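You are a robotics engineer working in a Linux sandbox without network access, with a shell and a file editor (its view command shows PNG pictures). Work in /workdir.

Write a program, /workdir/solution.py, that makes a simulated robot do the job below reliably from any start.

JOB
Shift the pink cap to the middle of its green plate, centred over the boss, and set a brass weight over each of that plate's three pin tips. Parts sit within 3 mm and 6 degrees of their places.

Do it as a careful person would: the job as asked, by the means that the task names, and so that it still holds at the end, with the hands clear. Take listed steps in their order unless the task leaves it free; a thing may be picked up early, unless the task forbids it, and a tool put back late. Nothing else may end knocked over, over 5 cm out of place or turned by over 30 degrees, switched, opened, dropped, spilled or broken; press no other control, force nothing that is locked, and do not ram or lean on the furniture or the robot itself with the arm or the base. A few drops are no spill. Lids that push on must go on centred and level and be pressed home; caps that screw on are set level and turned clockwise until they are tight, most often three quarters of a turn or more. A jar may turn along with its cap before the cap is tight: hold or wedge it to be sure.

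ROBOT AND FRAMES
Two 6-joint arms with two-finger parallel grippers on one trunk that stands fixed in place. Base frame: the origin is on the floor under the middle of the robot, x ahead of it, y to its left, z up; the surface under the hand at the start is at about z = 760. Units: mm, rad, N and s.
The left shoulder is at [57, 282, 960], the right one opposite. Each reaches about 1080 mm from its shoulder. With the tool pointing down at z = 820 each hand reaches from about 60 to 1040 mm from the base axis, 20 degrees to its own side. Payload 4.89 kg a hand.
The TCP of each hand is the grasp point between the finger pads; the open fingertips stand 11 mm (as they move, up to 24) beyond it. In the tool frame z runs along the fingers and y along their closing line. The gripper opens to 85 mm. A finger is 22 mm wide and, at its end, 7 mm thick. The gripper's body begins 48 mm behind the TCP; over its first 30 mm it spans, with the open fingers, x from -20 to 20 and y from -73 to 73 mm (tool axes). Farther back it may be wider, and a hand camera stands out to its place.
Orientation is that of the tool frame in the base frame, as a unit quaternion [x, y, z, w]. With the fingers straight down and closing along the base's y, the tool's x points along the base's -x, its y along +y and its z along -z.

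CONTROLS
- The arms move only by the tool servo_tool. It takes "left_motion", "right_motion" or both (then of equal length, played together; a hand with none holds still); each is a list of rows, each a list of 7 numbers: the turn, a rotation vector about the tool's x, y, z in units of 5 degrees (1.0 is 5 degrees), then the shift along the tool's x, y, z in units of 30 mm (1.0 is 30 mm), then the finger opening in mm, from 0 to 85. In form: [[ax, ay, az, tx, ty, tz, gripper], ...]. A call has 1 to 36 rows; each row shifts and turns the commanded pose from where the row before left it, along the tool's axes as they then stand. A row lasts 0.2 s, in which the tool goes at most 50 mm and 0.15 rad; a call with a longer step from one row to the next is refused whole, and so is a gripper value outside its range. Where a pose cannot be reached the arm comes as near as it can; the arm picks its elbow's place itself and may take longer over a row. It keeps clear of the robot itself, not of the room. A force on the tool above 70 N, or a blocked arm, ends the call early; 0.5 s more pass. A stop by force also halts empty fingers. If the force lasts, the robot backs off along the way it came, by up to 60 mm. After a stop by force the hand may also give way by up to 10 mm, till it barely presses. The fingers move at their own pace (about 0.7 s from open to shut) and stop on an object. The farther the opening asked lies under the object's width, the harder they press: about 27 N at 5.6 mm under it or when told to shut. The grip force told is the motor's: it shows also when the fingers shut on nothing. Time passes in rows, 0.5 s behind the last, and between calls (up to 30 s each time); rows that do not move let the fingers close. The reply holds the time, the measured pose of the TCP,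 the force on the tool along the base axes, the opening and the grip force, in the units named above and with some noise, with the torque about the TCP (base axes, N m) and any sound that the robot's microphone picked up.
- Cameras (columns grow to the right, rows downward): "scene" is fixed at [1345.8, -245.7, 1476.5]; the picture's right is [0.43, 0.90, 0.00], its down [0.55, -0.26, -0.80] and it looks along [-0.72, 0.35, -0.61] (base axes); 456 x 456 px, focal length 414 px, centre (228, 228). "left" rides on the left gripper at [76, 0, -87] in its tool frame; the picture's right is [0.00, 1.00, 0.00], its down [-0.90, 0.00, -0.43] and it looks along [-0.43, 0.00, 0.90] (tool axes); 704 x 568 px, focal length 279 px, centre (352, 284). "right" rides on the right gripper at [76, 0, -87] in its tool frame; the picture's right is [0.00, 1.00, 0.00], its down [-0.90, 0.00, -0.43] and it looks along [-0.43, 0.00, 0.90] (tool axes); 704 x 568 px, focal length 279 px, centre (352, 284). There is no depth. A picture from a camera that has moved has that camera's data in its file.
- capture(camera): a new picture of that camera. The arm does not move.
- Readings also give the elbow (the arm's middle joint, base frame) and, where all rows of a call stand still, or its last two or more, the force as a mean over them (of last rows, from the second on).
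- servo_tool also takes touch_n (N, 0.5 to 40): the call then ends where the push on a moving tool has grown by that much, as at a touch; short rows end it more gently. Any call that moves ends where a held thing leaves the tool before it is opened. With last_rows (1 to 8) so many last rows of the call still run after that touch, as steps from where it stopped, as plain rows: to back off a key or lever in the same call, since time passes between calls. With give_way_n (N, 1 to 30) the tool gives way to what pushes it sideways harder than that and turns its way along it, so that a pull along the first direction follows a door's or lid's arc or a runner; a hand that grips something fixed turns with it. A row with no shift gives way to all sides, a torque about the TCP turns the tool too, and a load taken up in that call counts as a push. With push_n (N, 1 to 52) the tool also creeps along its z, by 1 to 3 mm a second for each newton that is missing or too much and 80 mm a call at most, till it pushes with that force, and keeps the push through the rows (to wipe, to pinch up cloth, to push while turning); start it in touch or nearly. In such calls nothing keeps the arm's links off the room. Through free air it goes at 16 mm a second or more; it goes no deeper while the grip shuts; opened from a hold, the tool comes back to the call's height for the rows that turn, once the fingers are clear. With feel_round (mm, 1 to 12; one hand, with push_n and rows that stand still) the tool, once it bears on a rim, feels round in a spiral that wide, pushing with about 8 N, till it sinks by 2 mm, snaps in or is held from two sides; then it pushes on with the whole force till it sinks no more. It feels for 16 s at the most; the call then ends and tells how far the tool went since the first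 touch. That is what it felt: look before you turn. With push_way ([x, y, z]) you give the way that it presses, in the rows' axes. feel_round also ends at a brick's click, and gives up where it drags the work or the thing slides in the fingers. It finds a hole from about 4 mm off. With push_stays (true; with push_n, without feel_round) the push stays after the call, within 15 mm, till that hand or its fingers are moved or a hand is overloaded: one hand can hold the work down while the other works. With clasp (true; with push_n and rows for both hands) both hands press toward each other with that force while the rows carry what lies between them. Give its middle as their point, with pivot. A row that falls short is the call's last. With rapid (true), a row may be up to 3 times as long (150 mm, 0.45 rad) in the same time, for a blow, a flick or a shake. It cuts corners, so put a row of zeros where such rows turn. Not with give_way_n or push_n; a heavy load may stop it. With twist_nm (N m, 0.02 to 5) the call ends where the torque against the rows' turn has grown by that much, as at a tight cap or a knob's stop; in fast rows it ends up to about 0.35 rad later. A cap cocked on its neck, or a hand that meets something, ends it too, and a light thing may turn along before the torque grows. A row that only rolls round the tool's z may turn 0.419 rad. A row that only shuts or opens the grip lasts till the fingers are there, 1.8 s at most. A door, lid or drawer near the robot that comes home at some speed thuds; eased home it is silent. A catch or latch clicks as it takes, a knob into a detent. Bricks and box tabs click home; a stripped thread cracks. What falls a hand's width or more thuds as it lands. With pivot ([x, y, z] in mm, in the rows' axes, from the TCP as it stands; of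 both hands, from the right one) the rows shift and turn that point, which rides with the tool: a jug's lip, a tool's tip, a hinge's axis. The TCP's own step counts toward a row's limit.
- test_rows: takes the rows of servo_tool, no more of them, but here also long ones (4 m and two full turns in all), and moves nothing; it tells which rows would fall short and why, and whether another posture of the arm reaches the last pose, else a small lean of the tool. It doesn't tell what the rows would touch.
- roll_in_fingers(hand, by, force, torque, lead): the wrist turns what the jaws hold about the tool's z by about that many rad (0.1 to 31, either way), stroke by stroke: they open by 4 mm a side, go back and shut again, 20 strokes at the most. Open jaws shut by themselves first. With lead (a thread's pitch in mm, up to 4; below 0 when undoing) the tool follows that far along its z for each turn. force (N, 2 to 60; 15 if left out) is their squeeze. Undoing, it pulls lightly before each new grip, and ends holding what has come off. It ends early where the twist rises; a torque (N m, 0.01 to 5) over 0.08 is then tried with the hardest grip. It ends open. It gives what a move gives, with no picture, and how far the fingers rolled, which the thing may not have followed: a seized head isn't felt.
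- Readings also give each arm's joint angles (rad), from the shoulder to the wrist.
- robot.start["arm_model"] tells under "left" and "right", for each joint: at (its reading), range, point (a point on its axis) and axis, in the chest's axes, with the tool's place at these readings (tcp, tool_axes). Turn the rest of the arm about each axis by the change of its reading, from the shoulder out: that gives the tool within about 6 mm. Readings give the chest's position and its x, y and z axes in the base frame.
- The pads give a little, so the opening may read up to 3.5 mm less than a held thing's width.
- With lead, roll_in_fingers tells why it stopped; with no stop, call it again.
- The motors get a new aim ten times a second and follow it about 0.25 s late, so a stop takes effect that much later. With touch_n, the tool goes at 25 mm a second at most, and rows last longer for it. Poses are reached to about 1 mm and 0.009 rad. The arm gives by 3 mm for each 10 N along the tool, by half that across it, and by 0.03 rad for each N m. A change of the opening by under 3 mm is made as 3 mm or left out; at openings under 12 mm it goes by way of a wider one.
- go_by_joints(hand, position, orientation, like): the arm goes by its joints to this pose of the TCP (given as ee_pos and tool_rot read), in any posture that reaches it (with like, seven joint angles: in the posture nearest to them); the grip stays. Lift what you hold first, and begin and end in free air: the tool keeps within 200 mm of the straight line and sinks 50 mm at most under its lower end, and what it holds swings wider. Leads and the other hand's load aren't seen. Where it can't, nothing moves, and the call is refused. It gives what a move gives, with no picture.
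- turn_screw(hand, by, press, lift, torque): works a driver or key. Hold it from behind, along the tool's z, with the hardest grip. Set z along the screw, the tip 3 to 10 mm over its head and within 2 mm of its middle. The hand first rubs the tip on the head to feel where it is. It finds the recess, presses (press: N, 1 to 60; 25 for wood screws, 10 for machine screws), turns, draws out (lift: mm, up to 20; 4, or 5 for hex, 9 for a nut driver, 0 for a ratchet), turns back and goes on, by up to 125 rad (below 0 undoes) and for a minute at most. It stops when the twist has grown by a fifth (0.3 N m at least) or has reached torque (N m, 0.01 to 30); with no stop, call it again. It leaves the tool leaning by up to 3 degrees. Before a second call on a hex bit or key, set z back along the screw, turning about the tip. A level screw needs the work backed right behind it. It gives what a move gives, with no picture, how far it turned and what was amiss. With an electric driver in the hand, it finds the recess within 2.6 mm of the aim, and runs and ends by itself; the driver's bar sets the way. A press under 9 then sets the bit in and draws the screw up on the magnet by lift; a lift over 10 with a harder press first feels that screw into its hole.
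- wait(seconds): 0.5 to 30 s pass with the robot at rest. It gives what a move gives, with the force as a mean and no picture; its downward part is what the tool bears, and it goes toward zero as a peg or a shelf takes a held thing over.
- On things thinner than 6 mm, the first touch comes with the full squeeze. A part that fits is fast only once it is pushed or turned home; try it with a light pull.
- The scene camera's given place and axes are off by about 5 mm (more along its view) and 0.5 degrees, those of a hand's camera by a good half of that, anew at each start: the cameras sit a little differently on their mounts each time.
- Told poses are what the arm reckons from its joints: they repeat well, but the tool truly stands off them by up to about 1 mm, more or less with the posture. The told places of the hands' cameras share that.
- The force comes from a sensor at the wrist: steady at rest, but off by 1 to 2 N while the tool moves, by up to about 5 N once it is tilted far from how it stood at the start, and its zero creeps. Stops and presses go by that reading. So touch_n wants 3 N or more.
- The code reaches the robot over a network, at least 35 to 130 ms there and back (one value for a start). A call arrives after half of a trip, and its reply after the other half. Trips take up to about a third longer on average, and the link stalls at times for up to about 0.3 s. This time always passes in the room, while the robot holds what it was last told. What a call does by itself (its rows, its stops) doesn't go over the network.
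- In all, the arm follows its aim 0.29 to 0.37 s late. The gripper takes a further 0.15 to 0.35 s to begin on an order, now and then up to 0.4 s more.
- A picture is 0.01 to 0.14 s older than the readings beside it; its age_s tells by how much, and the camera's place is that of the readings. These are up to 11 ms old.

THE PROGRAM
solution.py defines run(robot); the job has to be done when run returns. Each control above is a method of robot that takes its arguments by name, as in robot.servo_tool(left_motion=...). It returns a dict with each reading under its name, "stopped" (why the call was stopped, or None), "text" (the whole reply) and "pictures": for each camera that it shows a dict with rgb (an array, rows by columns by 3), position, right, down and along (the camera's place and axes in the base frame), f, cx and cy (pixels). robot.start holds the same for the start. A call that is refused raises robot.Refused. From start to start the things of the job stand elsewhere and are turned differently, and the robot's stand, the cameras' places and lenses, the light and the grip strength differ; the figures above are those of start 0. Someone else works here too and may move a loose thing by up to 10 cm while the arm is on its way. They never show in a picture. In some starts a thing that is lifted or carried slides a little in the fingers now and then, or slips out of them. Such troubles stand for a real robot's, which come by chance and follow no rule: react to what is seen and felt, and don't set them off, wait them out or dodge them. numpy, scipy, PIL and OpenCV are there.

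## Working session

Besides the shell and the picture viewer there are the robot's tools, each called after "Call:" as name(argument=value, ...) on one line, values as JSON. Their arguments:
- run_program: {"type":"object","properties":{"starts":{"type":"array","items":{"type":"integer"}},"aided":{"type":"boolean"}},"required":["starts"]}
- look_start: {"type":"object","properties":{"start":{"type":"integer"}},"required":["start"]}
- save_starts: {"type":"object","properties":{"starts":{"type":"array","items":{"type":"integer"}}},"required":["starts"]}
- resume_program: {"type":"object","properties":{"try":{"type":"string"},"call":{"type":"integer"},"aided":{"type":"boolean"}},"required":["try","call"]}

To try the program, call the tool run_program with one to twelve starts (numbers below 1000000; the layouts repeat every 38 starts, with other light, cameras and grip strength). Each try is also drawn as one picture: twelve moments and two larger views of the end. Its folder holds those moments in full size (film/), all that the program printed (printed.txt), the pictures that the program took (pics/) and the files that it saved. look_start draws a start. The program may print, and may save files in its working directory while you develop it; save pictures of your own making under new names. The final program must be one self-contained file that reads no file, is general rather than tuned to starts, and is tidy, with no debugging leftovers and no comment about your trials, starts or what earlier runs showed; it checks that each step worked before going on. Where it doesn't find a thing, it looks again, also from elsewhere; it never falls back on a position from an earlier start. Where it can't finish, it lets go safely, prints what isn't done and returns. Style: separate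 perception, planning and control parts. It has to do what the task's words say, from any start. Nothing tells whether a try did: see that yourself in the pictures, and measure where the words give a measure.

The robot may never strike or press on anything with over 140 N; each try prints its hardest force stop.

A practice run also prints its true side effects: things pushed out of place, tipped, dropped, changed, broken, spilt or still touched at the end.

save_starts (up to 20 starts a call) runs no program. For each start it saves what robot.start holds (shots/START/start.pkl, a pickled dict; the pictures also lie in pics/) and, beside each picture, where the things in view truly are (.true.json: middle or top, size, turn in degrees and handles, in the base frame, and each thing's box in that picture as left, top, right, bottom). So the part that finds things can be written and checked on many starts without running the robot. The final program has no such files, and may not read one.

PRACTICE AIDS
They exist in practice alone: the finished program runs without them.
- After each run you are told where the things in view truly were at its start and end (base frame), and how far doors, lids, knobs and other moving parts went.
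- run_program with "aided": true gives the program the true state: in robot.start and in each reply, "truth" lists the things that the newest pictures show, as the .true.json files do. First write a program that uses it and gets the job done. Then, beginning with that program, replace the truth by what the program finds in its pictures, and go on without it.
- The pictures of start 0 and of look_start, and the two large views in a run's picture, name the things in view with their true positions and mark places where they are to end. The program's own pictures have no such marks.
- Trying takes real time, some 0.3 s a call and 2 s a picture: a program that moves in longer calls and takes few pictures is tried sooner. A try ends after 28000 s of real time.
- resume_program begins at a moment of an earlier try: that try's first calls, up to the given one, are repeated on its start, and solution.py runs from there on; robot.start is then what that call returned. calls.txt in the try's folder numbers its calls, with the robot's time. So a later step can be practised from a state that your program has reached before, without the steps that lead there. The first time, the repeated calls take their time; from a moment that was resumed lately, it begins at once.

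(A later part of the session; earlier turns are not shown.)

```bash
cd /workdir; cat src/c_planning.py src/d_control.py
```

```text
# ======================================================================================
# Planning
# ======================================================================================

CRUISE_Z = Plate.HEIGHT + 90.0
DRAWER_PULLS = (0.0, 160.0, 140.0, 120.0, 100.0, 80.0)
REST_SPOTS = [(x, y, BENCH_Z - Plate.HEIGHT) for x in (-470, -520) for y in (0, -70, 70, -140, 140)]  # from the plate
SPINS = Pose(R=np.array([rotation(UP * turn) for turn in np.arange(0, 360, 3) * DEG]))

Posture = namedtuple("Posture", "wrist angles joint normal slack")
Stance = namedtuple("Stance", "tool cost")
Move = namedtuple("Move", "arm part source pick target put cost")


class Arm:
    """One arm: a turning base, two links in an upright plane, and a wrist of three joints."""

    ROLL_LIMIT = 3.02

    def __init__(self, start, side):
        model, chest = start["arm_model"][side], np.array(start["chest position"])
        points, tcp = np.array(model["point"]) + chest, np.array(model["tcp"]) + chest
        normal, pointing = unit(model["axis"][1]), np.array(model["tool_axes"][2])
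        self.side, self.base = side, points[0]
        self.span = norm(cross(points[3] - points[1], normal)) + norm(cross(points[4] - points[3], normal))
        self.hand = (tcp - points[5]) @ pointing
        wrist = tcp - pointing * self.hand
        self.link = abs((wrist - points[5]) @ unit(model["axis"][5]))
        self.offset = (wrist - self.base) @ normal
        self.barred = []  # places that the wrist was sent to in vain

    def heading(self, place):
        x, y, _ = (place - self.base).T
        return np.arctan2(y, x) - np.arcsin(np.clip(self.offset / np.hypot(x, y), -1, 1))

    def posture(self, tool):
        """The wrist's place and angles, its first joint, the normal of the arm's plane and the reach to spare.

        The tool may be one pose or a stack of them.
        """
        x, y, z = np.moveaxis(tool.R, -1, 0)
        wrist = tool.p - z * self.hand
        heading = self.heading(wrist)
        ahead, normal = level(heading), level(heading + np.pi / 2)
        link = np.cross(z, normal)
        link /= np.linalg.norm(link, axis=-1, keepdims=True) + 1e-9
        angles = np.array([np.arctan2(link[..., 2], (link * ahead).sum(-1)),
                           np.arccos(np.clip((z * normal).sum(-1), -1, 1)),
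                           np.arctan2((link * y).sum(-1), -(link * x).sum(-1))])
        joint = wrist - self.link * link
        slack = self.span - np.linalg.norm(joint - self.offset * normal - self.base, axis=-1)
        return Posture(wrist, angles, joint, normal, slack)

    def balls(self, posture):
        """Middles and radii of balls that cover the wrist, the forearm's end and the housing beside that."""
        ends = [posture.joint - share * self.offset * posture.normal for share in (0.0, 0.95, 1.1)]
        return np.stack([posture.wrist, *ends], -2), np.array([62.0, 62.0, 60.0, 42.0])

    def allows(self, posture, spare=1.5):
        """Whether the posture is in reach and keeps off the trunk, the other shoulder and the bench."""
        fine = (posture.slack > spare) & (posture.slack < 500) & (abs(posture.angles[2]) < self.ROLL_LIMIT)
        for place in posture.wrist, posture.joint:
            fine &= (place[..., 0] > self.base[0] + 150) & (apart(place, self.base * [1, -1, 1]) > 330)
        return fine & (posture.joint[..., 2] > BENCH_Z + 105) & is_new(posture.wrist, self.barred, 60.0)

    def within_reach(self, tool):
        """The tool pose, drawn in toward the base if the arm would fall short of it."""
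        posture = self.posture(tool)
        return tool.shifted(level(self.heading(posture.wrist)) * min(posture.slack - 1.0, 0.0))

    def path(self, start, goal):
        """A function from 0..1 to tool poses on the way, on which no wrist joint winds up."""
        step = start.step_to(goal)
        if norm(step[3:]) < 0.1 and norm(step[:3]) < 200:
            return lambda share: start.nudged(share * step)
        first, last = self.posture(start), self.posture(goal)

        def pose_at(share):
            wrist = first.wrist + share * (last.wrist - first.wrist)
            pitch, swing, roll = first.angles + share * (last.angles - first.angles)
            ahead = level(self.heading(wrist))
            normal, link = cross(UP, ahead), ahead * np.cos(pitch) + UP * np.sin(pitch)
            z = normal * np.cos(swing) + cross(normal, link) * np.sin(swing)
            p = np.r_[(wrist + z * self.hand)[:2], start.p[2] + share * (goal.p[2] - start.p[2])]
            return Pose(p, np.column_stack([-link, cross(link, z), z])).spun(roll)

        return pose_at

    def parked(self):
        """A pose high beside the robot, out of the other arm's way."""
        return leaning(self.base + [300.0, np.sign(self.base[1]) * 190.0, 140.0], np.pi, 0.0)

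    def viewpoint(self, mount, place, height=CRUISE_Z, aside=0.0, turn=30 * DEG, lean=30 * DEG):
        """A tool pose from which the camera sees a place clear of the fingers, or None.

        The camera is turned off the arm's heading by turn and stands beside the place by aside.
        """
        azimuth = self.heading(place) + np.sign(self.offset) * turn
        compromises = [(shift, less) for shift in range(-140, 141, 20) for less in (0, 15, 30, 45)]
        for shift, less in sorted(compromises, key=lambda pair: abs(pair[0]) + 3 * pair[1]):
            tool = leaning(UP * height, azimuth, lean - less * DEG)
            eye = tool @ mount
            sight = eye.R @ [0.0, -0.3, 1.0]
            spot = eye.p + sight * (place[2] - eye.p[2]) / sight[2]
            tool = tool.shifted(place - spot + level(azimuth + np.pi / 2) * aside + level(self.heading(place)) * shift)
            if self.allows(self.posture(tool), spare=20.0):
                return tool
        return None


class Gripper:
    """The shape of a hand, in the tool frame."""

    PAD_WIDTH, MARGIN = 22.0, 3.0
    BULK = np.array([(0, y, -70, 22) for y in (-50, -25, 0, 25, 50)]
                    + [(x, y, z, 12) for x, z in ((76, -87), (88, -112)) for y in (-20, 0, 20)]
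                    + [(55, 0, -100, 20), (-45, 0, -115, 25), (0, 0, -110, 45), (0, 0, -170, 48)], float)

    @staticmethod
    def tip(opening):
        """How far the fingertips stand beyond the TCP: they move on an arc."""
        return np.sqrt(57.15 ** 2 - (opening / 2 - 5.2) ** 2) - 33.15

    @classmethod
    def fingertips(cls, opening):
        return np.array([(0.0, side * (opening / 2 + 3.5), cls.tip(opening)) for side in (-1, 1)])

    @classmethod
    def balls(cls, part):
        """Balls (x, y, z, radius) that cover the hand while it opens and shuts on the part."""
        finger = [(0, 11, 0), (0, 11, 7.5), (9, 11, 8), (18, 11, 9), (28, 11, 12), (38, 14, 20), (50, 18, 28)]
        return np.r_[[(x * breadth, side * (opening / 2 + out), cls.tip(opening) - back, 0.0)
                      for opening, rows in ((part.opening, finger), (2 * part.radius, finger[:2]))
                      for back, breadth, out in rows for x in (-1, 0, 1) for side in (-1, 1)], cls.BULK]

    @classmethod
    def grasps(cls, part):
        """Every firm grasp across the part, as a Stance in its frame, the best first."""
        tip, flank = cls.tip(2 * part.radius), UP * np.arange(part.flank[0] + 0.25, part.flank[1], 0.5)[:, None]
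        grasps = []
        for pitch in np.arange(-175, 181, 5) * DEG:
            centred = leaning(flank.mean(0), 0.0, pitch)
            for across in (-8, -6, -4, -2, 0, 2, 4, 6, 8):
                for depth in (0, 2, 4, 7, 11):
                    tool = centred @ Pose((-across, 0.0, depth - tip))
                    x, _, z = tool.local(flank).T
                    contact = 0.5 * ((abs(x) < cls.PAD_WIDTH / 2 - cls.MARGIN) & (z < tip - 1.0)).sum()
                    if contact >= 7.5:
                        grasps.append(Stance(tool, 0.3 * (np.ptp(part.flank) - contact)
                                             + 0.015 * across ** 2 + 0.04 * (11 - depth)))
        return sorted(grasps, key=lambda grasp: grasp.cost)


class Surroundings:
    """What the hand has to keep off: the fixture, as it stands round the plate, and loose parts."""

    BLOCKS = [((-128, -111), (121, 115), 2.0),       # the plate with its glue bead
              ((115, 75), (198, 115), 3.0),          # its tab
              ((-128, 110), (121, 157), -3.0),       # the blocks that carry it
              ((-205, 323), (235, 334), 65.0)]       # the drawer's front pane
    GUARD = ((-230, 333), (1000, 373), 100.0)        # the fixed rail over the shut drawer's front
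    WORK_AREA = ((-700, -590), (220, 333))           # beyond it stand tall things and controls
    CLUTTER = 12.0                                   # allowed for on bench that was not seen to be bare

    def __init__(self, plate, loose=(), felt=(), bare=()):
        """Loose parts are given as (part, pose), felt things as the places touched."""
        self.plate, self.shut, self.bare = plate, plate.shut, bare
        low, high, top = self.GUARD
        self.guard = (np.subtract(low, (0, plate.pull)), np.subtract(high, (0, plate.pull)), top)
        self.posts = [(plate.pose.p, 7.0, plate.pose.p[2] + 13.0)]
        self.posts += [(pin, 5.0, pin[2] + Plate.PIN_HEIGHT) for pin in plate.pose.place(Plate.PINS)]
        for part, pose in loose:
            points = pose.place(part.points)
            self.posts.append((pose.p, apart(points, pose.p).max() + 2.0, points[:, 2].max() + 2.0))
        self.posts += [(place, 4.0, place[2] + 2.0) for place in felt]

    def clearance(self, middles, radii, part, pose):
        """How far each ball stays off everything on its way down to the part at this pose."""
        lowest = np.where(radii > 0, BENCH_Z + self.CLUTTER * is_new(pose.p, self.bare), BENCH_Z - 4)
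        clear = middles[..., 2] - np.maximum(part.foot(pose), lowest)
        local = self.plate.pose.local(middles)
        for low, high, top in self.BLOCKS + [self.guard]:
            beside = np.linalg.norm(local[..., :2] - np.clip(local[..., :2], low, high), axis=-1)
            clear = np.minimum(clear, np.maximum(np.where(beside > 0, beside, -np.inf), local[..., 2] - top))
        for place, radius, top in self.posts:
            clear = np.minimum(clear, np.maximum(apart(middles, place) - radius, middles[..., 2] - top))
        return clear - radii

    def in_work_area(self, place):
        local = self.shut.local(place)[:2]
        return bool((local == np.clip(local, *self.WORK_AREA)).all())

    def kept_in(self, tool):
        """The tool pose, moved aside if the hand would come low over either end of the work area."""
        (_, right), (_, left) = self.WORK_AREA
        _, y, z = self.shut.local(tool.p)
        return tool.shifted(self.shut.R[:, 1] * (np.clip(y, right, left - 65) - y)) if z < 150 else tool


class Planner:
    """Chooses arm, grasp and tool poses to bring one kind of part from one pose to another."""

    MOST_LEAN = 72 * DEG

    def __init__(self, part, arms):
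        self.part, self.arms = part, arms
        self.grasps, self.balls = Gripper.grasps(part), Gripper.balls(part)

    def stance(self, arm, grasp, pose, surroundings):
        """The best tool pose for this grasp of the part at this pose, or None."""
        tools = pose @ SPINS @ grasp
        lean, skew = np.arccos(np.clip(-tools.axis[:, 2], -1, 1)), abs(tools.R[:, 2, 1])
        usable = (lean < self.MOST_LEAN) & (skew < 0.26)
        if not usable.any():
            return None
        posture = arm.posture(tools)
        usable &= arm.allows(posture) & arm.allows(arm.posture(tools.shifted(UP * (CRUISE_Z - tools.p[:, 2:]))))
        k = np.flatnonzero(usable)
        if not len(k):
            return None
        middles, radii = arm.balls(posture)
        middles = np.concatenate([middles[k], self.balls[:, :3] @ tools.R[k].transpose(0, 2, 1) + tools.p[k, None]], 1)
        radii = np.r_[radii, self.balls[:, 3]]
        clear = surroundings.clearance(middles, radii, self.part, pose)
        least, bulk = clear.min(1), clear[:, radii > 0].min(1)
        roll = posture.angles[2, k] * np.sign(arm.offset)
        cost = (np.maximum(6 - least, 0) + 0.05 * np.maximum(12 - least, 0) + 0.02 * np.maximum(50 - bulk, 0)
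                + 0.15 * np.maximum(25 - posture.slack[k], 0) + 6 * skew[k]
                + 0.6 * abs(lean[k] - 15 * DEG) + 0.15 * abs(roll - 2.6) + 10 * np.maximum(abs(roll) - 2.92, 0))
        cost[(least < 2.5) | (bulk < 8)] = np.inf
        best = cost.argmin()
        return Stance(Pose(tools.p[k[best]], tools.R[k[best]]), cost[best]) if np.isfinite(cost[best]) else None

    def _from_above(self, grasp, *poses):
        """Whether the grasp can come from far enough above with the part at each of the poses."""
        return all(abs(angle(grasp.axis, -UP) - angle(pose.axis, UP)) < self.MOST_LEAN for pose in poses)

    def reaches(self, source, target, surroundings):
        """Whether there is any move from source to target in one grasp."""
        return any(all(self.stance(arm, grasp.tool, pose, surroundings) for pose in (target, source))
                   for grasp in self.grasps if self._from_above(grasp.tool, source, target) for arm in self.arms)

    def direct(self, source, target, surroundings):
        """The best move from source to target in one grasp, or None."""
        best, grasps = None, [grasp for grasp in self.grasps if self._from_above(grasp.tool, source, target)]
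        for handicap, arm in enumerate(self.arms):
            for grasp in grasps:
                limit = (best.cost if best else np.inf) - grasp.cost - 1.5 * handicap
                if limit <= 0:
                    break
                put = self.stance(arm, grasp.tool, target, surroundings)
                pick = put and put.cost < limit and self.stance(arm, grasp.tool, source, surroundings)
                if pick and put.cost + pick.cost < limit:
                    cost = grasp.cost + put.cost + pick.cost + 1.5 * handicap
                    best = Move(arm, self.part, source, pick.tool, target, put.tool, cost)
        return best

    def detour(self, source, surroundings):
        """A move to a bare spot that leaves the part more upright or easier to take, or None.

        No grasp turns the cap right over, but set on its rim past its balance it settles on its mouth.
        """
        for tilt in np.multiply(self.part.tilts, DEG):
            spots = [spot for spot in surroundings.bare
                     if tilt < angle(source.axis, UP) - 20 * DEG or is_new(spot, [source.p])]
            azimuths = np.multiply((120, -120, 90, -90) if np.sin(tilt) > 0.1 else (0,), DEG)
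            for spot, azimuth in product(spots, azimuths):
                rest = self.part.resting(spot, UP * np.cos(tilt) + level(azimuth) * np.sin(tilt), BENCH_Z)
                move = self.direct(source, rest, surroundings)
                if move:
                    return move
        return None


def aligned(tool, held, target):
    """The tool pose nearest to this one that has the held part exactly at the target."""
    now = tool @ held
    R = rotation(cross(now.axis, target.axis) / np.sinc(angle(now.axis, target.axis) / np.pi)) @ tool.R
    return Pose(target.p - R @ held.p, R)


# ======================================================================================
# Control
# ======================================================================================

class Hand:
    """Drives one arm and its gripper, and takes its pictures."""

    ROWS_PER_CALL = 36

    def __init__(self, robot, side):
        self.robot, self.side = robot, side
        self.arm, self.camera = Arm(robot.start, side), Camera()
        self.readings, self.opening = robot.start, 85.0
        self.aim = self.pose
        self.mount = self.aim.inverse() @ View(robot.start["pictures"][side], self.camera).told

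    def reading(self, name):
        return self.readings[f"{self.side}_{name}"]

    @property
    def pose(self):
        return Pose(self.reading("ee_pos"), Rotation.from_quat(self.reading("tool_rot")).as_matrix())

    def look(self):
        return View(self.robot.capture(camera=self.side)["pictures"][self.side], self.camera)

    def look_from(self, tool):
        self.travel(tool)
        return self.look()

    def _play(self, poses, **options):
        """Sends the tool through the poses. Tells why it was stopped, or None."""
        for first in range(0, len(poses), self.ROWS_PER_CALL):
            rows, aim = [], self.aim
            for pose in map(self.arm.within_reach, poses[first:first + self.ROWS_PER_CALL]):
                step, aim = aim.step_to(pose), pose
                rows.append([*np.r_[step[3:] / (5 * DEG), step[:3] / 30].tolist(), self.opening])
            try:
                self.readings = self.robot.servo_tool(**{f"{self.side}_motion": rows}, **options)
            except self.robot.Refused as refusal:
                raise Trouble(f"a move was refused: {refusal}") from refusal
            self.aim = self.pose if self.readings["stopped"] else aim
            if self.readings["stopped"]:
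                return self.readings["stopped"]
        return None

    def _way(self, start, goal, stride):
        """Poses from start to goal, at most a stride apart, easing in and out."""
        path = self.arm.path(start, goal)
        samples = [path(share) for share in np.linspace(0, 1, 13)]
        steps = np.array([a.step_to(b) for a, b in zip(samples, samples[1:])])
        rows = 12 * max(np.linalg.norm(steps[:, :3], axis=1).max() / stride,
                        np.linalg.norm(steps[:, 3:], axis=1).max() / 0.13)
        count = int(rows) + (4 if rows > 2 else 1)
        speeds = np.minimum(np.minimum(np.arange(count) + 1, count - np.arange(count)), 3 if rows > 2 else 1)
        return [path(share) for share in np.cumsum(speeds) / speeds.sum()]

    def move(self, *goals, stride=42.0):
        """Goes through free air by way of the goals, comes to rest and checks that it arrived."""
        poses = [pose for a, b in zip((self.aim, *goals), goals) for pose in self._way(a, b, stride)]
        stopped = self._play(poses + poses[-1:] * 2)
        miss = self.aim.step_to(self.pose)
        miss = max(norm(miss[:3]), 100 * norm(miss[3:]))
        if miss > 6.0:
            back = poses[:-5:-1]
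            self._play(back + back[-1:] * 2)
            stopped = f"the {self.side} hand did not get where it was sent"
        if miss > 2.0:
            self.aim = self.pose
        if stopped:
            if "held thing" not in stopped:
                self.arm.barred.append(self.arm.posture(goals[-1]).wrist)
            raise Trouble(stopped)

    def travel(self, goal):
        """Goes to the goal above everything that stands on the bench."""
        def lifted(pose):
            return [pose.shifted(UP * (CRUISE_Z - pose.p[2]))] if pose.p[2] < CRUISE_Z - 1 else []

        self.move(*lifted(self.aim), *lifted(goal), goal)

    def feel(self, goal, stride, force):
        """Creeps toward the goal until the tool meets that force. Tells whether it did."""
        count = int(norm(goal.p - self.aim.p) / stride) + 1
        path = self.arm.path(self.aim, goal)
        return self._play([path((i + 1) / count) for i in range(count)], touch_n=force) is not None

    def feel_round(self, force, width):
        """Bears down and circles till the tool sinks or is held from two sides."""
        self._play([self.aim] * 4, push_n=force, push_way=(-UP @ self.aim.R).tolist(), feel_round=width)
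        self.aim = self.pose

    def set_opening(self, opening):
        self.opening = float(opening)
        self._play([self.aim] * 4)

    def holds(self, part):
        return self.opening < 2 * part.radius and abs(self.reading("opening") - 2 * part.radius + 1) < 4


class Carry:
    """Carries out one planned move: takes the part, watches it in the fingers and sets it down."""

    TOUCH_N = 4.5
    HOVER = 20.0

    def __init__(self, hand, move):
        self.hand, self.move, self.part = hand, move, move.part
        self.seen, self.obstacles = None, []

    @property
    def held(self):
        """The part's pose in the tool frame."""
        return self.hand.mount @ self.seen

    def pick(self):
        hand, part, pick = self.hand, self.part, self.move.pick
        closing = pick.R[:, 1]
        rise = unit(UP - closing * closing[2])
        hand.opening = part.opening
        hand.travel(pick.shifted(rise * 45))
        view = hand.look()
        if part.fills(view, self.move.source) < 0.8:
            raise Trouble(f"the {part.name} is no longer where it was seen")
        source = part.follow(view, self.move.source, 1.5, 0.3)
        pick = pick.shifted((source.p - self.move.source.p) * [1, 1, 0])
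        if hand.feel(pick, stride=5.0, force=8.0):
            if norm(hand.pose.p - pick.p) > 4:
                self.obstacles = list(hand.pose.place(Gripper.fingertips(part.opening)))
                raise Trouble(f"the fingers met something on their way down to the {part.name}")
            hand.move(hand.aim.shifted(UP * 1.5))
        hand.set_opening(2 * part.radius - 8)
        if not hand.holds(part):
            raise Trouble(f"the fingers did not shut on the {part.name}")
        view = hand.look()
        pose = part.follow(view, hand.pose @ self._between_pads(hand.pose.inverse() @ source), 1.5, 0.4)
        self.seen = view.told.inverse() @ pose
        log("pick", part.name, source.p - self.move.source.p, "held", self.held.p, "planned", (pick.inverse() @ self.move.source).p, hand.reading("opening"), hand.reading("finger_force"))
        if part.fills(view, pose) < 0.6:
            raise Trouble(f"the {part.name} does not sit in the fingers as planned")
        hand.move(hand.aim.shifted(rise * 30), stride=15.0)

    @staticmethod
    def _between_pads(held):
        """Shut fingers centre a part and set its axis along their pads."""
        flat = np.array([1.0, 0.0, 1.0])
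        z, y = unit(held.axis * flat), np.array([0.0, 1.0, 0.0])
        return Pose(held.p * flat, np.column_stack([cross(y, z), y, z]))

    def watch(self):
        """Takes a picture and follows the part, which may have slid. Gives the view and the pose."""
        view = self.hand.look()
        guess = view.told @ self.seen
        pose = self.part.follow(view, guess, 0.9, 2.5)
        log("slid", pose.p - guess.p, angle(pose.axis, guess.axis) / DEG)
        self.seen = view.told.inverse() @ pose
        return view, pose

    def put(self, plate=None):
        """Sets the part down at its target, which is taken relative to the plate if one is given."""
        hand, part, target = self.hand, self.part, self.move.target
        hover = aligned(self.move.put, self.held, target).shifted(UP * self.HOVER)
        hand.travel(hover)
        for _ in range(3):
            if not hand.holds(part):
                raise Trouble(f"the {part.name} slipped out of the fingers")
            view, pose = self.watch()
            if plate:
                target = plate.seen_in(view) @ plate.pose.inverse() @ self.move.target
            if self._lower(pose, target, over_pin=plate and part is WEIGHT):
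                return self.release()
            hand.move(hand.aim.shifted(UP * 12), hover, stride=10.0)
        raise Trouble(f"the {part.name} does not come to rest at its place")

    def _lower(self, pose, target, over_pin):
        """Lowers the part from its pose till it bears. Tells whether it then rests at the target."""
        hand = self.hand
        tool, held = aligned(hand.aim, hand.aim.inverse() @ pose, target), hand.pose.inverse() @ pose
        hand.move(tool.shifted(UP * 9), stride=10.0)
        bears = hand.feel(tool.shifted(UP * -11), stride=1.2, force=self.TOUCH_N)
        log("put", self.part.name, bears, (hand.pose @ held).p - target.p, "slack", hand.arm.posture(tool).slack)
        if bears and over_pin and hand.holds(self.part) and (hand.pose @ held).p[2] > target.p[2] + 1.2:
            hand.feel_round(force=9.0, width=4.0)
            log("round", (hand.pose @ held).p - target.p, hand.readings["stopped"])
            bears = hand.feel(hand.aim.shifted(UP * -10), stride=1.2, force=self.TOUCH_N)
            log("round2", bears, (hand.pose @ held).p - target.p, hand.reading("contact_force"))
        miss = (hand.pose @ held).p - target.p
        return bears and hand.holds(self.part) and norm(miss[:2]) < 4.5 and miss[2] < (3.0 if over_pin else 7.0)

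    def release(self):
        self.hand.set_opening(self.part.opening)
        self.hand.move(self.hand.aim.shifted(UP * 40), stride=12.0)

    def has_dropped(self):
        return self.seen is not None and not self.hand.holds(self.part)

    def give_up(self):
        """Takes a part that is still held back to where it came from, and lets go."""
        hand, pick = self.hand, self.move.pick
        if self.seen is not None and hand.holds(self.part):
            if apart(hand.aim.p, pick.p) > 8:
                with reporting():
                    hand.travel(pick.shifted(UP * 25))
            hand.feel(hand.aim.shifted(UP * (pick.p[2] - 10 - hand.aim.p[2])), stride=2.0, force=self.TOUCH_N)
        self.release()


class Drawer:
    """Slides the drawer by the block that sticks out from under the plate's near corner."""

    GRASP = leaning((-120.7, 133.2, 5.7), 90 * DEG, 35 * DEG)
    BLOCK_WIDTH, OPENING, GIVE, MOST_FORCE = 10.0, 36.0, 2.5, 30.0

    @classmethod
    def slide(cls, hand, plate, pull):
        """Brings the drawer so far out, or home if the pull is zero. Gives the pull that the hand felt."""
        grasp = plate.pose @ cls.GRASP
        hand.opening = cls.OPENING
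        hand.travel(grasp.shifted(UP * 45))
        try:
            if hand.feel(grasp, stride=5.0, force=8.0):
                raise Trouble("the fingers met something on their way down to the drawer")
            hand.set_opening(0.0)
            if abs(hand.reading("opening") - cls.BLOCK_WIDTH) > 3:
                raise Trouble("the fingers did not shut on the drawer's block")
            beyond = plate.pulled(pull + np.sign(pull - plate.pull) * cls.GIVE)
            hand.feel(beyond.pose @ cls.GRASP, stride=4.0, force=cls.MOST_FORCE)
            log("drawer", pull, hand.pose.p - grasp.p, hand.readings["stopped"], hand.reading("contact_force"))
            return plate.pull + (hand.pose.p - grasp.p) @ plate.pose.R[:, 1]
        finally:
            hand.set_opening(cls.OPENING)
            hand.move(hand.aim.shifted(UP * 40), stride=12.0)
```

```bash
cd /workdir; cat src/e_job.py; cat dev/log.py; ls; ls runs* | tail -20
```

```text
# ======================================================================================
# The job
# ======================================================================================

Goal = namedtuple("Goal", "name part place")

GOALS = [Goal("the cap over the boss", CAP, (0.0, 0.0, 0.0)),
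         Goal("a weight over the far corner pin", WEIGHT, tuple(Plate.PINS[0])),
         Goal("a weight over the pin of the far side", WEIGHT, tuple(Plate.PINS[1])),
         Goal("a weight over the near corner pin", WEIGHT, tuple(Plate.PINS[2]))]


class Job:
    """Looks, plans and acts in turn until every goal is seen to be met."""

    ROUNDS, MOST_DETOURS, MOST_BLOCKS = 60, 14, 3
    LOOKOUTS = [(560.0, -50.0), (850.0, 150.0), (560.0, 300.0), (820.0, -200.0), (520.0, -350.0), (950.0, 350.0)]

    def __init__(self, robot):
        self.robot = robot
        self.hands = {side: Hand(robot, side) for side in ("left", "right")}
        self.cameras = {"scene": Camera(), **{side: hand.camera for side, hand in self.hands.items()}}
        self.hand, self.calibrated, self.plate = None, set(), None
        self.arms = [hand.arm for hand in self.hands.values()]
        self.planners = {part: Planner(part, self.arms) for part in (CAP, WEIGHT)}
        views = [View(picture, self.cameras[name]) for name, picture in robot.start["pictures"].items()]
        self.clues = {part: part.places(views) for part in (CAP, WEIGHT)}
        self.open_goals, self.unchecked = list(GOALS), None
        self.attempts, self.dead_ends, self.detours = Counter(), Counter(), 0
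        self.allowance = {goal: np.zeros(3) for goal in GOALS}  # aims off, against a miss that was seen
        self.obstacles = []

    def do(self):
        for place in self.clues[CAP][:1] + 2 * self.LOOKOUTS:
            with reporting():
                self.find_plate(place)
                break
        for _ in range(self.ROUNDS if self.plate else 0):
            goals = [goal for goal in self.open_goals if self.dead_ends[goal] < 2]
            with reporting():
                if sum(len(arm.barred) for arm in self.arms) > self.MOST_BLOCKS:
                    return
                elif self.unchecked:
                    self.audit()
                elif not goals:
                    return
                elif not self.advance(goals[0]):
                    self.dead_ends[goals[0]] += 1

    def finish(self):
        """Shuts the drawer, takes the hands clear and tells what is left undone."""
        if self.plate:
            with reporting():
                self.set_drawer(0.0)
        for hand in self.hands.values():
            with reporting():
                hand.travel(hand.arm.parked())
        undone = [goal.name for goal in self.open_goals]
        undone += [f"checking {self.unchecked.name}"] if self.unchecked else []
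        undone += ["shutting the drawer"] if self.plate and self.plate.pull else []
        print(f"Not done: {'; '.join(undone)}." if undone else "Done: the cap and the three weights are in place.")

    # ---- Looking ---------------------------------------------------------------------

    def use(self, hand):
        """Makes this the working hand; the other one gets out of its way."""
        if hand is not self.hand:
            other = next(other for other in self.hands.values() if other is not hand)
            other.travel(other.arm.parked())
            self.hand = hand
        if self.plate and hand not in self.calibrated:
            self.calibrate(self.plate, spread=1.0, turn=0.2 * DEG)
            self.calibrated.add(hand)

    def views_of(self, place, *outlooks):
        """Pictures of a place, one for each outlook, by a hand that can take them."""
        for hand in sorted(self.hands.values(), key=lambda hand: hand is not self.hand):
            tools = [self.viewpoint(hand, place, **outlook) for outlook in outlooks]
            if all(tools):
                self.use(hand)
                return [hand.look_from(tool) for tool in tools]
        return []

    def viewpoint(self, hand, place, **outlook):
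        """A tool pose over the work area from which to see a place, or None."""
        tool = hand.arm.viewpoint(hand.mount, place, **outlook)
        if tool and self.plate:
            tool = Surroundings(self.plate).kept_in(tool)
        return tool if tool and hand.arm.allows(hand.arm.posture(tool)) else None

    def overview(self, place):
        return self.views_of(np.r_[place[:2], BENCH_Z], dict(height=1000.0))

    def survey(self, place):
        """Wide views of a place: from a hand high above it and from the fixed camera."""
        views = self.overview(place)
        return views + [View(self.robot.capture(camera="scene")["pictures"]["scene"], self.cameras["scene"])]

    def sight_plate(self, place):
        """The rough pose of the glued plate, if it is round about a place."""
        for view in self.overview(place):
            plate = Plate.search(view, place)
            if plate:
                return Pose(np.r_[plate.pose.p[:2], Plate.HEIGHT], plate.pose.R)
        raise Trouble("the glued plate is not to be seen from here")

    def find_plate(self, place):
        pose = self.calibrate(Plate(self.sight_plate(place)), spread=8.0, turn=3 * DEG)
        if pose is None:
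            raise Trouble("the plate does not look the same from all sides")
        self.plate, self.calibrated = Plate(pose), {self.hand}

    def calibrate(self, plate, spread, turn):
        """Finds how the working hand's camera sits, from views of the plate at several turns and leans.

        Gives the plate's pose as these views have it, or None if they don't agree.
        """
        hand = self.hand
        tools = [self.viewpoint(hand, plate.pose.p, turn=aside * DEG, lean=lean * DEG)
                 for aside, lean in ((30, 50), (30, 15), (100, 10), (165, -15))]
        views = [hand.look_from(tool) for tool in tools if tool]
        if views:
            pose, agreeing = plate.fit(views, spread, turn, calibrate=hand.camera)
            log("calibrated", hand.side, len(views), pose.p, agreeing, hand.camera.correction.p)
            if agreeing >= 80 * len(views):
                return pose
        hand.camera.correction = Pose()
        return None

    def target(self, goal):
        return self.plate.pose @ Pose(goal.place + UP * goal.part.half_height)

    def settled(self):
        """The parts that are in their places, as (part, pose)."""
        return [(goal.part, self.target(goal)) for goal in GOALS if goal not in self.open_goals]

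    def loose(self, part, places):
        """Those of the places that lie in the work area and are not taken by a settled part."""
        taken = [pose.p for kind, pose in self.settled() if kind is part]
        return [place for place in filter(Surroundings(self.plate).in_work_area, places)
                if is_new(place, taken, part.radius)]

    def note(self, part, places):
        """Makes these the first clues to where such parts are."""
        self.clues[part] = places + [clue for clue in self.clues[part] if is_new(clue, places)]

    def inspect(self, part, place, known):
        """Looks closely at a place. Gives the pose of a part there that isn't known yet, or None, and the views."""
        views = self.views_of(place, dict(aside=120.0), dict(aside=-120.0))
        for third_look in False, True:
            if third_look:
                views += self.views_of(place, dict(lean=5 * DEG, turn=60 * DEG))
            nearby = [other for other in self.loose(part, part.places(views))
                      if apart(other, place) < 150 and is_new(other, known, part.radius)]
            for other in sorted(nearby, key=lambda other: apart(other, place))[:3]:
                sighting = part.identify(views, other)
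                log("inspect", part.name, place, other, sighting.pose.p, sighting.pose.axis, sighting.score)
                if sighting.score > 0.66:
                    return sighting.pose, views
            if not nearby:
                break
        return None, views

    def find(self, part):
        """Yields the loose parts of this kind, each with the views that show it. It looks all over if need be."""
        looked_at, found = [], []
        for lookout in [None] + self.LOOKOUTS:
            if lookout:
                self.note(part, self.loose(part, part.places(self.survey(lookout)))[:4])
            for place in self.loose(part, self.clues[part])[:5]:
                if is_new(place, looked_at + found):
                    pose, views = self.inspect(part, place, found)
                    looked_at.append(place)
                    if pose:
                        found.append(pose.p)
                        yield pose, views

    def audit(self):
        """Looks at the plate and notes which goals are met, the newest one with most care."""
        self.set_drawer(0.0)
        newest = self.unchecked
        place = (self.target(newest).p + self.plate.pose.p) / 2
        views = self.views_of(place, dict(aside=110.0, height=910.0), dict(aside=-110.0, height=910.0))
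        met = []
        for goal in (goal for goal in GOALS if goal not in self.open_goals):
            target, miss = self.target(goal).p, self.miss(goal, views)
            fresh_cap = goal is newest and goal.part is CAP
            tolerance = 1.7 if fresh_cap and self.attempts[goal] < 3 else 2.8
            if norm(miss) > tolerance:
                miss = self.miss(goal, self.views_of(target, dict(aside=70.0), dict(aside=-70.0, lean=15 * DEG)))
            if norm(miss) <= tolerance:
                met.append(goal)
            else:
                self.note(goal.part, [target])
                if fresh_cap and norm(miss) < 5:
                    self.allowance[goal] -= 0.8 * miss
        self.open_goals, self.unchecked = [goal for goal in GOALS if goal not in met], None

    def miss(self, goal, views):
        """The level shift from the goal's place to where the views show its part; endless if they don't."""
        if views:
            target = self.plate.seen_in(*views) @ self.plate.pose.inverse() @ self.target(goal)
            sighting = goal.part.fit_resting(views, target)
            log("audit", goal.name, sighting.pose.p - target.p, sighting.score)
            if sighting.score > 0.5:
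                return (sighting.pose.p - target.p) * [1, 1, 0]
        return np.full(3, np.inf)

    def neighbours(self, part, source, views):
        """The parts other than the one at the source, settled or shown by the views, the nearest first."""
        others = [(kind, pose) for kind, pose in self.settled() if apart(pose.p, source.p) > 5]
        for kind in CAP, WEIGHT:
            count = sum(goal.part is kind for goal in self.open_goals)
            for place in self.loose(kind, kind.places(views))[:2 * count]:
                if apart(place, source.p) > part.radius + kind.radius - 4:
                    sighting = kind.identify(views, place)
                    log("neighbour", kind.name, place, apart(place, source.p), sighting.pose.p, sighting.score)
                    if sighting.score > 0.55 and apart(sighting.pose.p, source.p) > part.radius:
                        others.append((kind, sighting.pose))
        return sorted(others, key=lambda other: apart(other[1].p, source.p))

    # ---- Acting ----------------------------------------------------------------------

    def set_drawer(self, pull):
        """Slides the drawer until the plate is seen to stand so far out."""
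        slides = 0
        while abs(self.plate.pull - pull) > (5.0 if pull else 0.0):
            slides += 1
            if slides > 3:
                raise Trouble("the drawer does not slide")
            self.use(self.hands["left"])
            with reporting():
                self.plate = self.plate.pulled(Drawer.slide(self.hand, self.plate, pull))
            seen = self.plate.pull + self.plate.pose.local(self.sight_plate(self.plate.pose.p).p)[1]
            log("drawer seen", self.plate.pull, seen)
            self.plate = self.plate.pulled(seen if seen > 3.0 else 0.0)

    def in_reach(self, goal, pull):
        """Whether a hand could bring the goal's part from the bench to its place with the drawer so far out."""
        plate = self.plate.pulled(pull)
        shift = plate.pose.p - self.plate.pose.p
        surroundings = Surroundings(plate, [(part, pose.shifted(shift)) for part, pose in self.settled()])
        source = goal.part.resting(plate.shut.place(REST_SPOTS[0]), UP, BENCH_Z)
        return self.planners[goal.part].reaches(source, self.target(goal).shifted(shift), surroundings)

    def bring_in_reach(self, goal):
        """Leaves the drawer shut if that will do, or else pulls it out. Tells whether the goal is then in reach."""
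        for pull in DRAWER_PULLS:
            if self.in_reach(goal, pull):
                self.set_drawer(pull)
                if self.in_reach(goal, self.plate.pull):
                    return True
        return False

    def bare_spots(self, part, source):
        """Looks for bare bench, where the part lies and in front of the plate."""
        spots = list(self.plate.shut.place(REST_SPOTS))
        views = self.views_of(spots[0], dict(height=1000.0, lean=20 * DEG))
        if abs(part.foot(source) - BENCH_Z) < 3:
            spots.insert(0, np.r_[source.p[:2], BENCH_Z])
        return [spot for spot in spots if any(is_bare(view, spot, part, source) for view in views)][:4]

    def set_aside(self, part, source, others):
        """Moves a part to a bare spot, more upright if it can. Tells whether there was such a move."""
        if self.detours >= self.MOST_DETOURS:
            return False
        surroundings = Surroundings(self.plate, others, self.obstacles, self.bare_spots(part, source))
        move = self.planners[part].detour(source, surroundings)
        if move:
            self.open_goals += [goal for goal in GOALS if goal not in self.open_goals
                                and apart(self.target(goal).p, source.p) < 5]
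            self.carry_out(move)
            self.detours += 1
            self.note(part, [move.target.p])
        return bool(move)

    def make_room(self, part, source, others):
        """Moves a neighbour that may stand in the fingers' way. Tells whether there was such a move."""
        return any(self.set_aside(*other, [(part, source)] + [rest for rest in others if rest is not other])
                   for other in others if apart(other[1].p, source.p) < part.radius + other[0].radius + 45)

    def advance(self, goal):
        """One move to the goal, or one that makes it easier. Tells whether there was one."""
        part, stuck = goal.part, []
        self.arms.sort(key=lambda arm: arm is not self.hand.arm)
        if not self.bring_in_reach(goal):
            print(f"No hand reaches far enough to set {goal.name}.")
            return False
        for source, views in self.find(part):
            others = self.neighbours(part, source, views)
            surroundings = Surroundings(self.plate, others, self.obstacles)
            move = self.planners[part].direct(source, self.target(goal).shifted(self.allowance[goal]), surroundings)
            if move:
                self.carry_out(move, self.plate)
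                self.open_goals.remove(goal)
                self.attempts[goal] += 1
                self.dead_ends.clear()
                self.unchecked = goal
                return True
            if self.set_aside(part, source, others):
                return True
            stuck.append((source, others))
        if any(self.make_room(part, source, others) for source, others in stuck):
            return True
        print(f"There is no {part.name} that can be taken.")
        self.obstacles = []
        return False

    def carry_out(self, move, plate=None):
        log("move", move.arm.side, move.cost, move.target.p, move.target.axis, "pick", move.pick.p, move.pick.axis, move.pick.R[:, 0], "put", move.put.axis, move.put.R[:, 0])
        part = move.part
        self.use(self.hands[move.arm.side])
        self.clues[part] = [clue for clue in self.clues[part] if is_new(clue, [move.source.p])]
        carry = Carry(self.hand, move)
        try:
            carry.pick()
            carry.put(plate)
        except TROUBLES:
            self.note(part, [move.source.p])
            self.obstacles += carry.obstacles
            if carry.has_dropped():
                self.note(part, [np.r_[self.hand.pose.p[:2], move.source.p[2]]])
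            carry.give_up()
            raise


def run(robot):
    job = Job(robot)
    try:
        job.do()
    finally:
        job.finish()


np.set_printoptions(suppress=True, precision=2, linewidth=200)
_print = print


def log(*words):
    with open("log.txt", "a") as f:
        _print(*(round(float(w), 2) if isinstance(w, (float, np.floating)) else w for w in words), file=f)


def print(*words):
    log(*words)
    _print(str(words[0])[:110], *words[1:])
dev
pics
runs
shots
solution.py
src
start0
tools_crop.py
tools_list.py
023_start178
023_start179
023_start180
023_start181
023_start182
024_start183
024_start184
024_start185
024_start186
024_start187
024_start188
024_start189
024_start190
024_start191
024_start192
024_start193
024_start194
025_start214
025_start232
025_start270
```

```bash
cd /workdir; ls runs/025_start232; cat runs/025_start232/log.txt | cut -c1-220; cat dev/tr.py; cat dev/txt.py
```

```text
calls.txt
film
film.png
log.txt
pics
printed.txt
rec.pkl
solution.py
calibrated left 4 [1032.01  123.64  801.57] 979 [-0.69  2.75 -3.77]
inspect cap [924.77 163.32 800.  ] [921.17 164.48 816.  ] [920.94 163.38 815.99] [-0. -0.  1.] 0.95
neighbour weight [ 688.18 -126.49  776.  ] 371.75 [ 689.79 -123.06  774.99] 0.67
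neighbour weight [ 636.04 -121.1   776.  ] 402.61 [ 633.64 -124.74  775.  ] 0.48
neighbour weight [583.51 -67.74 776.  ] 408.99 [583.64 -67.99 774.99] 0.53
neighbour weight [742.28 381.55 776.  ] 281.99 [740.44 384.62 775.  ] 0.16
move left 7.13 [1032.01  123.64  814.57] [-0.  0.  1.] pick [920.3  163.79 827.51] [ 0.48 -0.31 -0.82] [ 0.69 -0.45  0.57] put [ 0.45 -0.36 -0.82] [ 0.64 -0.52  0.57]
pick cap [-0.16  0.42 -0.65] held [-8.61 -0.32  9.96] planned [-5.7   0.27 10.07] 73.3 33.0
slid [-1.7   0.92 -0.25] 0.0
put cap True [ 0.19  0.14 -1.55] slack 22.43
audit the cap over the boss [ 0.2   0.29 -0.23] 0.93
drawer 160.0 [ -0.32 158.94  -0.27] None [-4.5, -7.3, 6.2]
drawer seen 158.94 158.66
inspect weight [582.87 -70.68 768.  ] [584.74 -67.2  780.  ] [584.23 -67.19 775.31] [-0. -0.  1.] 1.14
neighbour weight [ 633.9  -123.31  780.  ] 74.94 [ 634.   -123.61  775.2 ] 1.15
neighbour weight [ 689.42 -121.93  780.  ] 118.59 [ 689.94 -122.2   775.2 ] 1.15
move left 8.24 [1128.86  188.97  816.57] [-0.  0.  1.] pick [579.62 -53.01 792.7 ] [ 0.25 -0.78 -0.57] [ 0.18 -0.55  0.82] put [ 0.78 -0.25 -0.57] [ 0.55 -0.18  0.82]
pick weight [ 0.11 -0.41  0.04] held [-6.76 -0.38 21.79] planned [-5.93 -0.02 21.84] 24.0 32.4
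slid [ 0.38 -0.11  1.  ] 0.0
put weight True [-0.4   0.09  1.89] slack 3.07
round [0.72 3.75 1.41] None
round2 True [0.63 3.9  1.5 ] [-0.2, -1.7, 4.0]
drawer 0.0 [  -0.21 -162.22    0.13] None [2.5, -1.4, -4.1]
drawer seen -3.56 0.3
audit the cap over the boss [ 0.12  0.15 -0.19] 0.94
audit a weight over the far corner pin [-0.12  0.11  0.34] 0.96
drawer 160.0 [ -0.32 159.04  -0.37] None [2.9, -7.5, 4.6]
drawer seen 159.04 159.39
inspect weight [ 689.13 -125.91  768.  ] [ 690.37 -122.29  780.  ] [ 690.04 -122.32  775.24] [-0.  0.  1.] 1.12
neighbour weight [ 635.24 -123.88  780.  ] 54.83 [ 634.05 -123.79  775.23] 1.11
move left 8.46 [1128.78  306.99  816.57] [-0.  0.  1.] pick [ 686.94 -107.73  792.62] [ 0.17 -0.8  -0.57] [ 0.12 -0.56  0.82] put [ 0.79  0.21 -0.57] [0.55 0.15 0.82]
pick weight [-0.19 -0.53  0.1 ] held [-6.8  -0.28 21.37] planned [-5.96 -0.29 21.8 ] 23.7 32.4
Trouble: stopped in row 5 (left hand): the held thing left the tool; the commanded pose is now the measured one.
inspect weight [705.6  -97.4  775.24] [ 693.41 -121.94  780.  ] [ 692.98 -122.05  775.29] [-0.  0.  1.] 1.12
neighbour weight [ 633.59 -124.16  780.  ] 59.43 [ 634.04 -123.94  775.35] 1.06
move left 8.46 [1128.78  306.99  816.57] [-0.  0.  1.] pick [ 689.88 -107.46  792.67] [ 0.17 -0.8  -0.57] [ 0.12 -0.56  0.82] put [ 0.79  0.21 -0.57] [0.55 0.15 0.82]
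pick weight [ 0.3  -0.26  0.02] held [-7.12 -0.34 21.87] planned [-5.87  0.24 21.93] 23.7 33.2
slid [ 0.13  0.16 -0.38] 0.0
put weight True [-0.14 -0.04  0.28] slack 5.29
drawer 0.0 [  -0.11 -159.25   -1.07] None [-2.2, 2.9, -5.8]
drawer seen 0.14 -0.1
audit the cap over the boss [ 0.14  0.03 -0.16] 0.93
audit a weight over the far corner pin [-0.06  0.05  0.25] 0.88
audit a weight over the pin of the far side [-0.01 -0.66  0.37] 0.96
inspect weight [705.6  -97.4  775.24] [ 633.71 -123.78  780.  ] [ 634.1  -123.76  775.26] [-0.  0.  1.] 1.08
move left 1.38 [917.27  30.46 816.57] [-0.  0.  1.] pick [ 632.15 -119.92  795.8 ] [ 0.12 -0.23 -0.97] [ 0.44 -0.86  0.26] put [ 0.18 -0.18 -0.97] [ 0.68 -0.68  0.26]
Trouble: the weight is no longer where it was seen.
inspect weight [ 634.1  -123.76  775.26] [648.62 -56.01 784.  ] [648.41 -56.23 775.37] [-0.  0.  1.] 1.08
move left 1.39 [917.27  30.46 816.57] [-0.  0.  1.] pick [646.06 -52.62 795.91] [ 0.14 -0.22 -0.97] [ 0.53 -0.81  0.26] put [ 0.18 -0.18 -0.97] [ 0.68 -0.68  0.26]
pick weight [0.04 0.38 0.04] held [-2.03 -0.44 22.32] planned [-0.88  0.24 21.03] 23.7 32.7
slid [-0.29  0.22 -2.88] 0.0
put weight True [-0.24  0.1  -0.86] slack 39.0
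audit the cap over the boss [ 0.1   0.14 -0.01] 0.93
audit a weight over the far corner pin [-0.25 -0.01  0.29] 0.69
audit a weight over the pin of the far side [ 0.14 -0.73  0.28] 0.78
audit a weight over the near corner pin [ 0.22 -0.19  0.54] 0.92
Done: the cap and the three weights are in place.
from held import *
r,a,b=sys.argv[1],int(sys.argv[2]),int(sys.argv[3]); s=int(r.split('start')[1]); st=start(s%38); A={h:Arm(st,h) for h in ('left','right')}; prev={}
for i,n,d,png in recs(r):
    for h in A:
        T=tool(d,h)
        if a<=i<=b and (h not in prev or norm(prev[h].p-T.p)>.3 or d['stopped'] and h in d['stopped']):
            P=A[h].posture(T); print(i,n[:5],h[0],T.p.round(0),T.axis,T.R[:,0],'el',np.round(d[h+'_elbow']),'j',P.joint.round(0),'sl',round(P.slack),'q',np.array(d[h+'_joint angles']),d[h+'_opening'],(d['stopped'] or '')[:75])
        prev[h]=T
    if png and a<=i<=b: print('    ',os.path.basename(png))
from held import *
r=sys.argv[1]; pat=sys.argv[2] if len(sys.argv)>2 else ''
import re
for rr in sorted(glob.glob(f'/workdir/runs/{r}*')):
  for i,(n,d,p) in enumerate(pickle.load(open(rr+'/rec.pkl','rb')),1):
    for l in d.get('text','').splitlines():
        if not re.match(r'(left|right)_|clock|chest|(left|right) joints allow|truth',l) and (re.search(pat,l) if pat else 'force on the tool changed' not in l and n!='capture'): print(os.path.basename(rr),i,n[:5],l[:230])
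```

```bash
cd /workdir/dev; python txt.py 02 'leant' | head -50; python tr.py 025_start232 50 66
```

```text
     066_left.png
52 servo l [580. -53. 822.] [ 0.25 -0.78 -0.58] [ 0.18 -0.55  0.82] el [ 343.  323. 1262.] j [445. 158. 898.] sl 367 q [0.31 0.78 0.   1.98 3.45 0.84 2.46] 24.0 
53 servo l [1116.  193.  853.] [ 0.77 -0.25 -0.58] [ 0.55 -0.18  0.81] el [484. 398. 957.] j [869. 257. 914.] sl 1 q [0.04 1.58 0.   0.1  2.62 1.34 2.98] 23.7 
     070_left.png
55 servo l [1114.  194.  842.] [ 0.77 -0.25 -0.58] [ 0.55 -0.18  0.82] el [484. 398. 966.] j [867. 258. 902.] sl 3 q [0.04 1.56 0.   0.17 2.67 1.34 2.98] 23.7 
56 servo l [1113.  194.  835.] [ 0.78 -0.25 -0.58] [ 0.55 -0.18  0.82] el [484. 398. 959.] j [866. 257. 894.] sl 3 q [0.04 1.57 0.   0.16 2.67 1.34 2.98] 23.7 stopped in row 10 (left hand): the force on the tool changed by as much as 
57 servo l [1114.  197.  834.] [ 0.8  -0.24 -0.55] [ 0.52 -0.16  0.84] el [485. 398. 959.] j [864. 257. 883.] sl 4 q [0.04 1.57 0.   0.2  2.75 1.36 3.  ] 23.7 
57 servo r [ 359. -610. 1099.] [-0.  0. -1.] [-1.  0.  0.] el [ -29. -283. 1352.] j [ 302. -528. 1342.] sl 372 q [-0.95 -0.39  0.    1.99  1.6   1.57 -0.95] 85.1 
58 servo l [1114.  197.  834.] [ 0.8  -0.24 -0.55] [ 0.53 -0.16  0.83] el [484. 397. 961.] j [864. 257. 885.] sl 4 q [0.04 1.57 0.   0.2  2.74 1.36 3.  ] 23.7 stopped in row 4 (left hand): the force on the tool changed by as much as w
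58 servo r [ 360. -610. 1099.] [-0.  0. -1.] [-1.  0.  0.] el [ -29. -283. 1352.] j [ 302. -528. 1342.] sl 372 q [-0.95 -0.39  0.    1.99  1.6   1.57 -0.95] 85.1 stopped in row 4 (left hand): the force on the tool changed by as much as w
60 servo l [1115.  199.  873.] [ 0.8  -0.23 -0.56] [ 0.53 -0.17  0.83] el [483. 398. 992.] j [865. 258. 925.] sl 6 q [0.04 1.49 0.   0.25 2.71 1.36 2.99] 37.6 
61 servo l [948. 382. 893.] [ 0.15  0.45 -0.88] [-0.74  0.64  0.2 ] el [ 431.  408. 1167.] j [ 814.  275. 1091.] sl 50 q [ 0.01  1.06  0.    0.7   1.92  2.04 -0.78] 37.6 
62 servo l [910. 415. 853.] [-0.    0.57 -0.82] [-0.    0.82  0.57] el [ 435.  409. 1159.] j [ 811.  277. 1052.] sl 58 q [ 0.01  1.08  0.    0.76  1.84  2.18 -1.55] 37.6 
63 servo l [910. 415. 807.] [-0.    0.58 -0.82] [-0.    0.82  0.58] el [ 444.  409. 1141.] j [ 811.  277. 1006.] sl 63 q [ 0.01  1.13  0.    0.79  1.91  2.18 -1.55] 37.6 
64 servo l [911. 415. 807.] [ 0.    0.57 -0.82] [0.   0.82 0.57] el [ 444.  409. 1141.] j [ 811.  277. 1006.] sl 63 q [ 0.01  1.13  0.    0.79  1.91  2.18 -1.56] 9.9 
65 servo l [911. 275. 807.] [-0.    0.57 -0.82] [-0.    0.82  0.57] el [ 457.  344. 1093.] j [ 814.  153. 1018.] sl 26 q [ 0.17  1.25  0.    0.51  1.64  2.17 -1.36] 9.9 
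66 servo l [911. 253. 807.] [-0.    0.58 -0.82] [0.   0.82 0.58] el [ 459.  333. 1078.] j [ 814.  133. 1019.] sl 19 q [ 0.2   1.29  0.    0.43  1.58  2.17 -1.33] 9.9 Traceback (most recent call last):
  File "/workdir/dev/txt.py", line 5, in <module>
    for i,(n,d,p) in enumerate(pickle.load(open(rr+'/rec.pkl','rb')),1):
                                           ~~~~^^^^^^^^^^^^^^^^^^^^
FileNotFoundError: [Errno 2] No such file or directory: '/workdir/runs/020_start3/rec.pkl'
```

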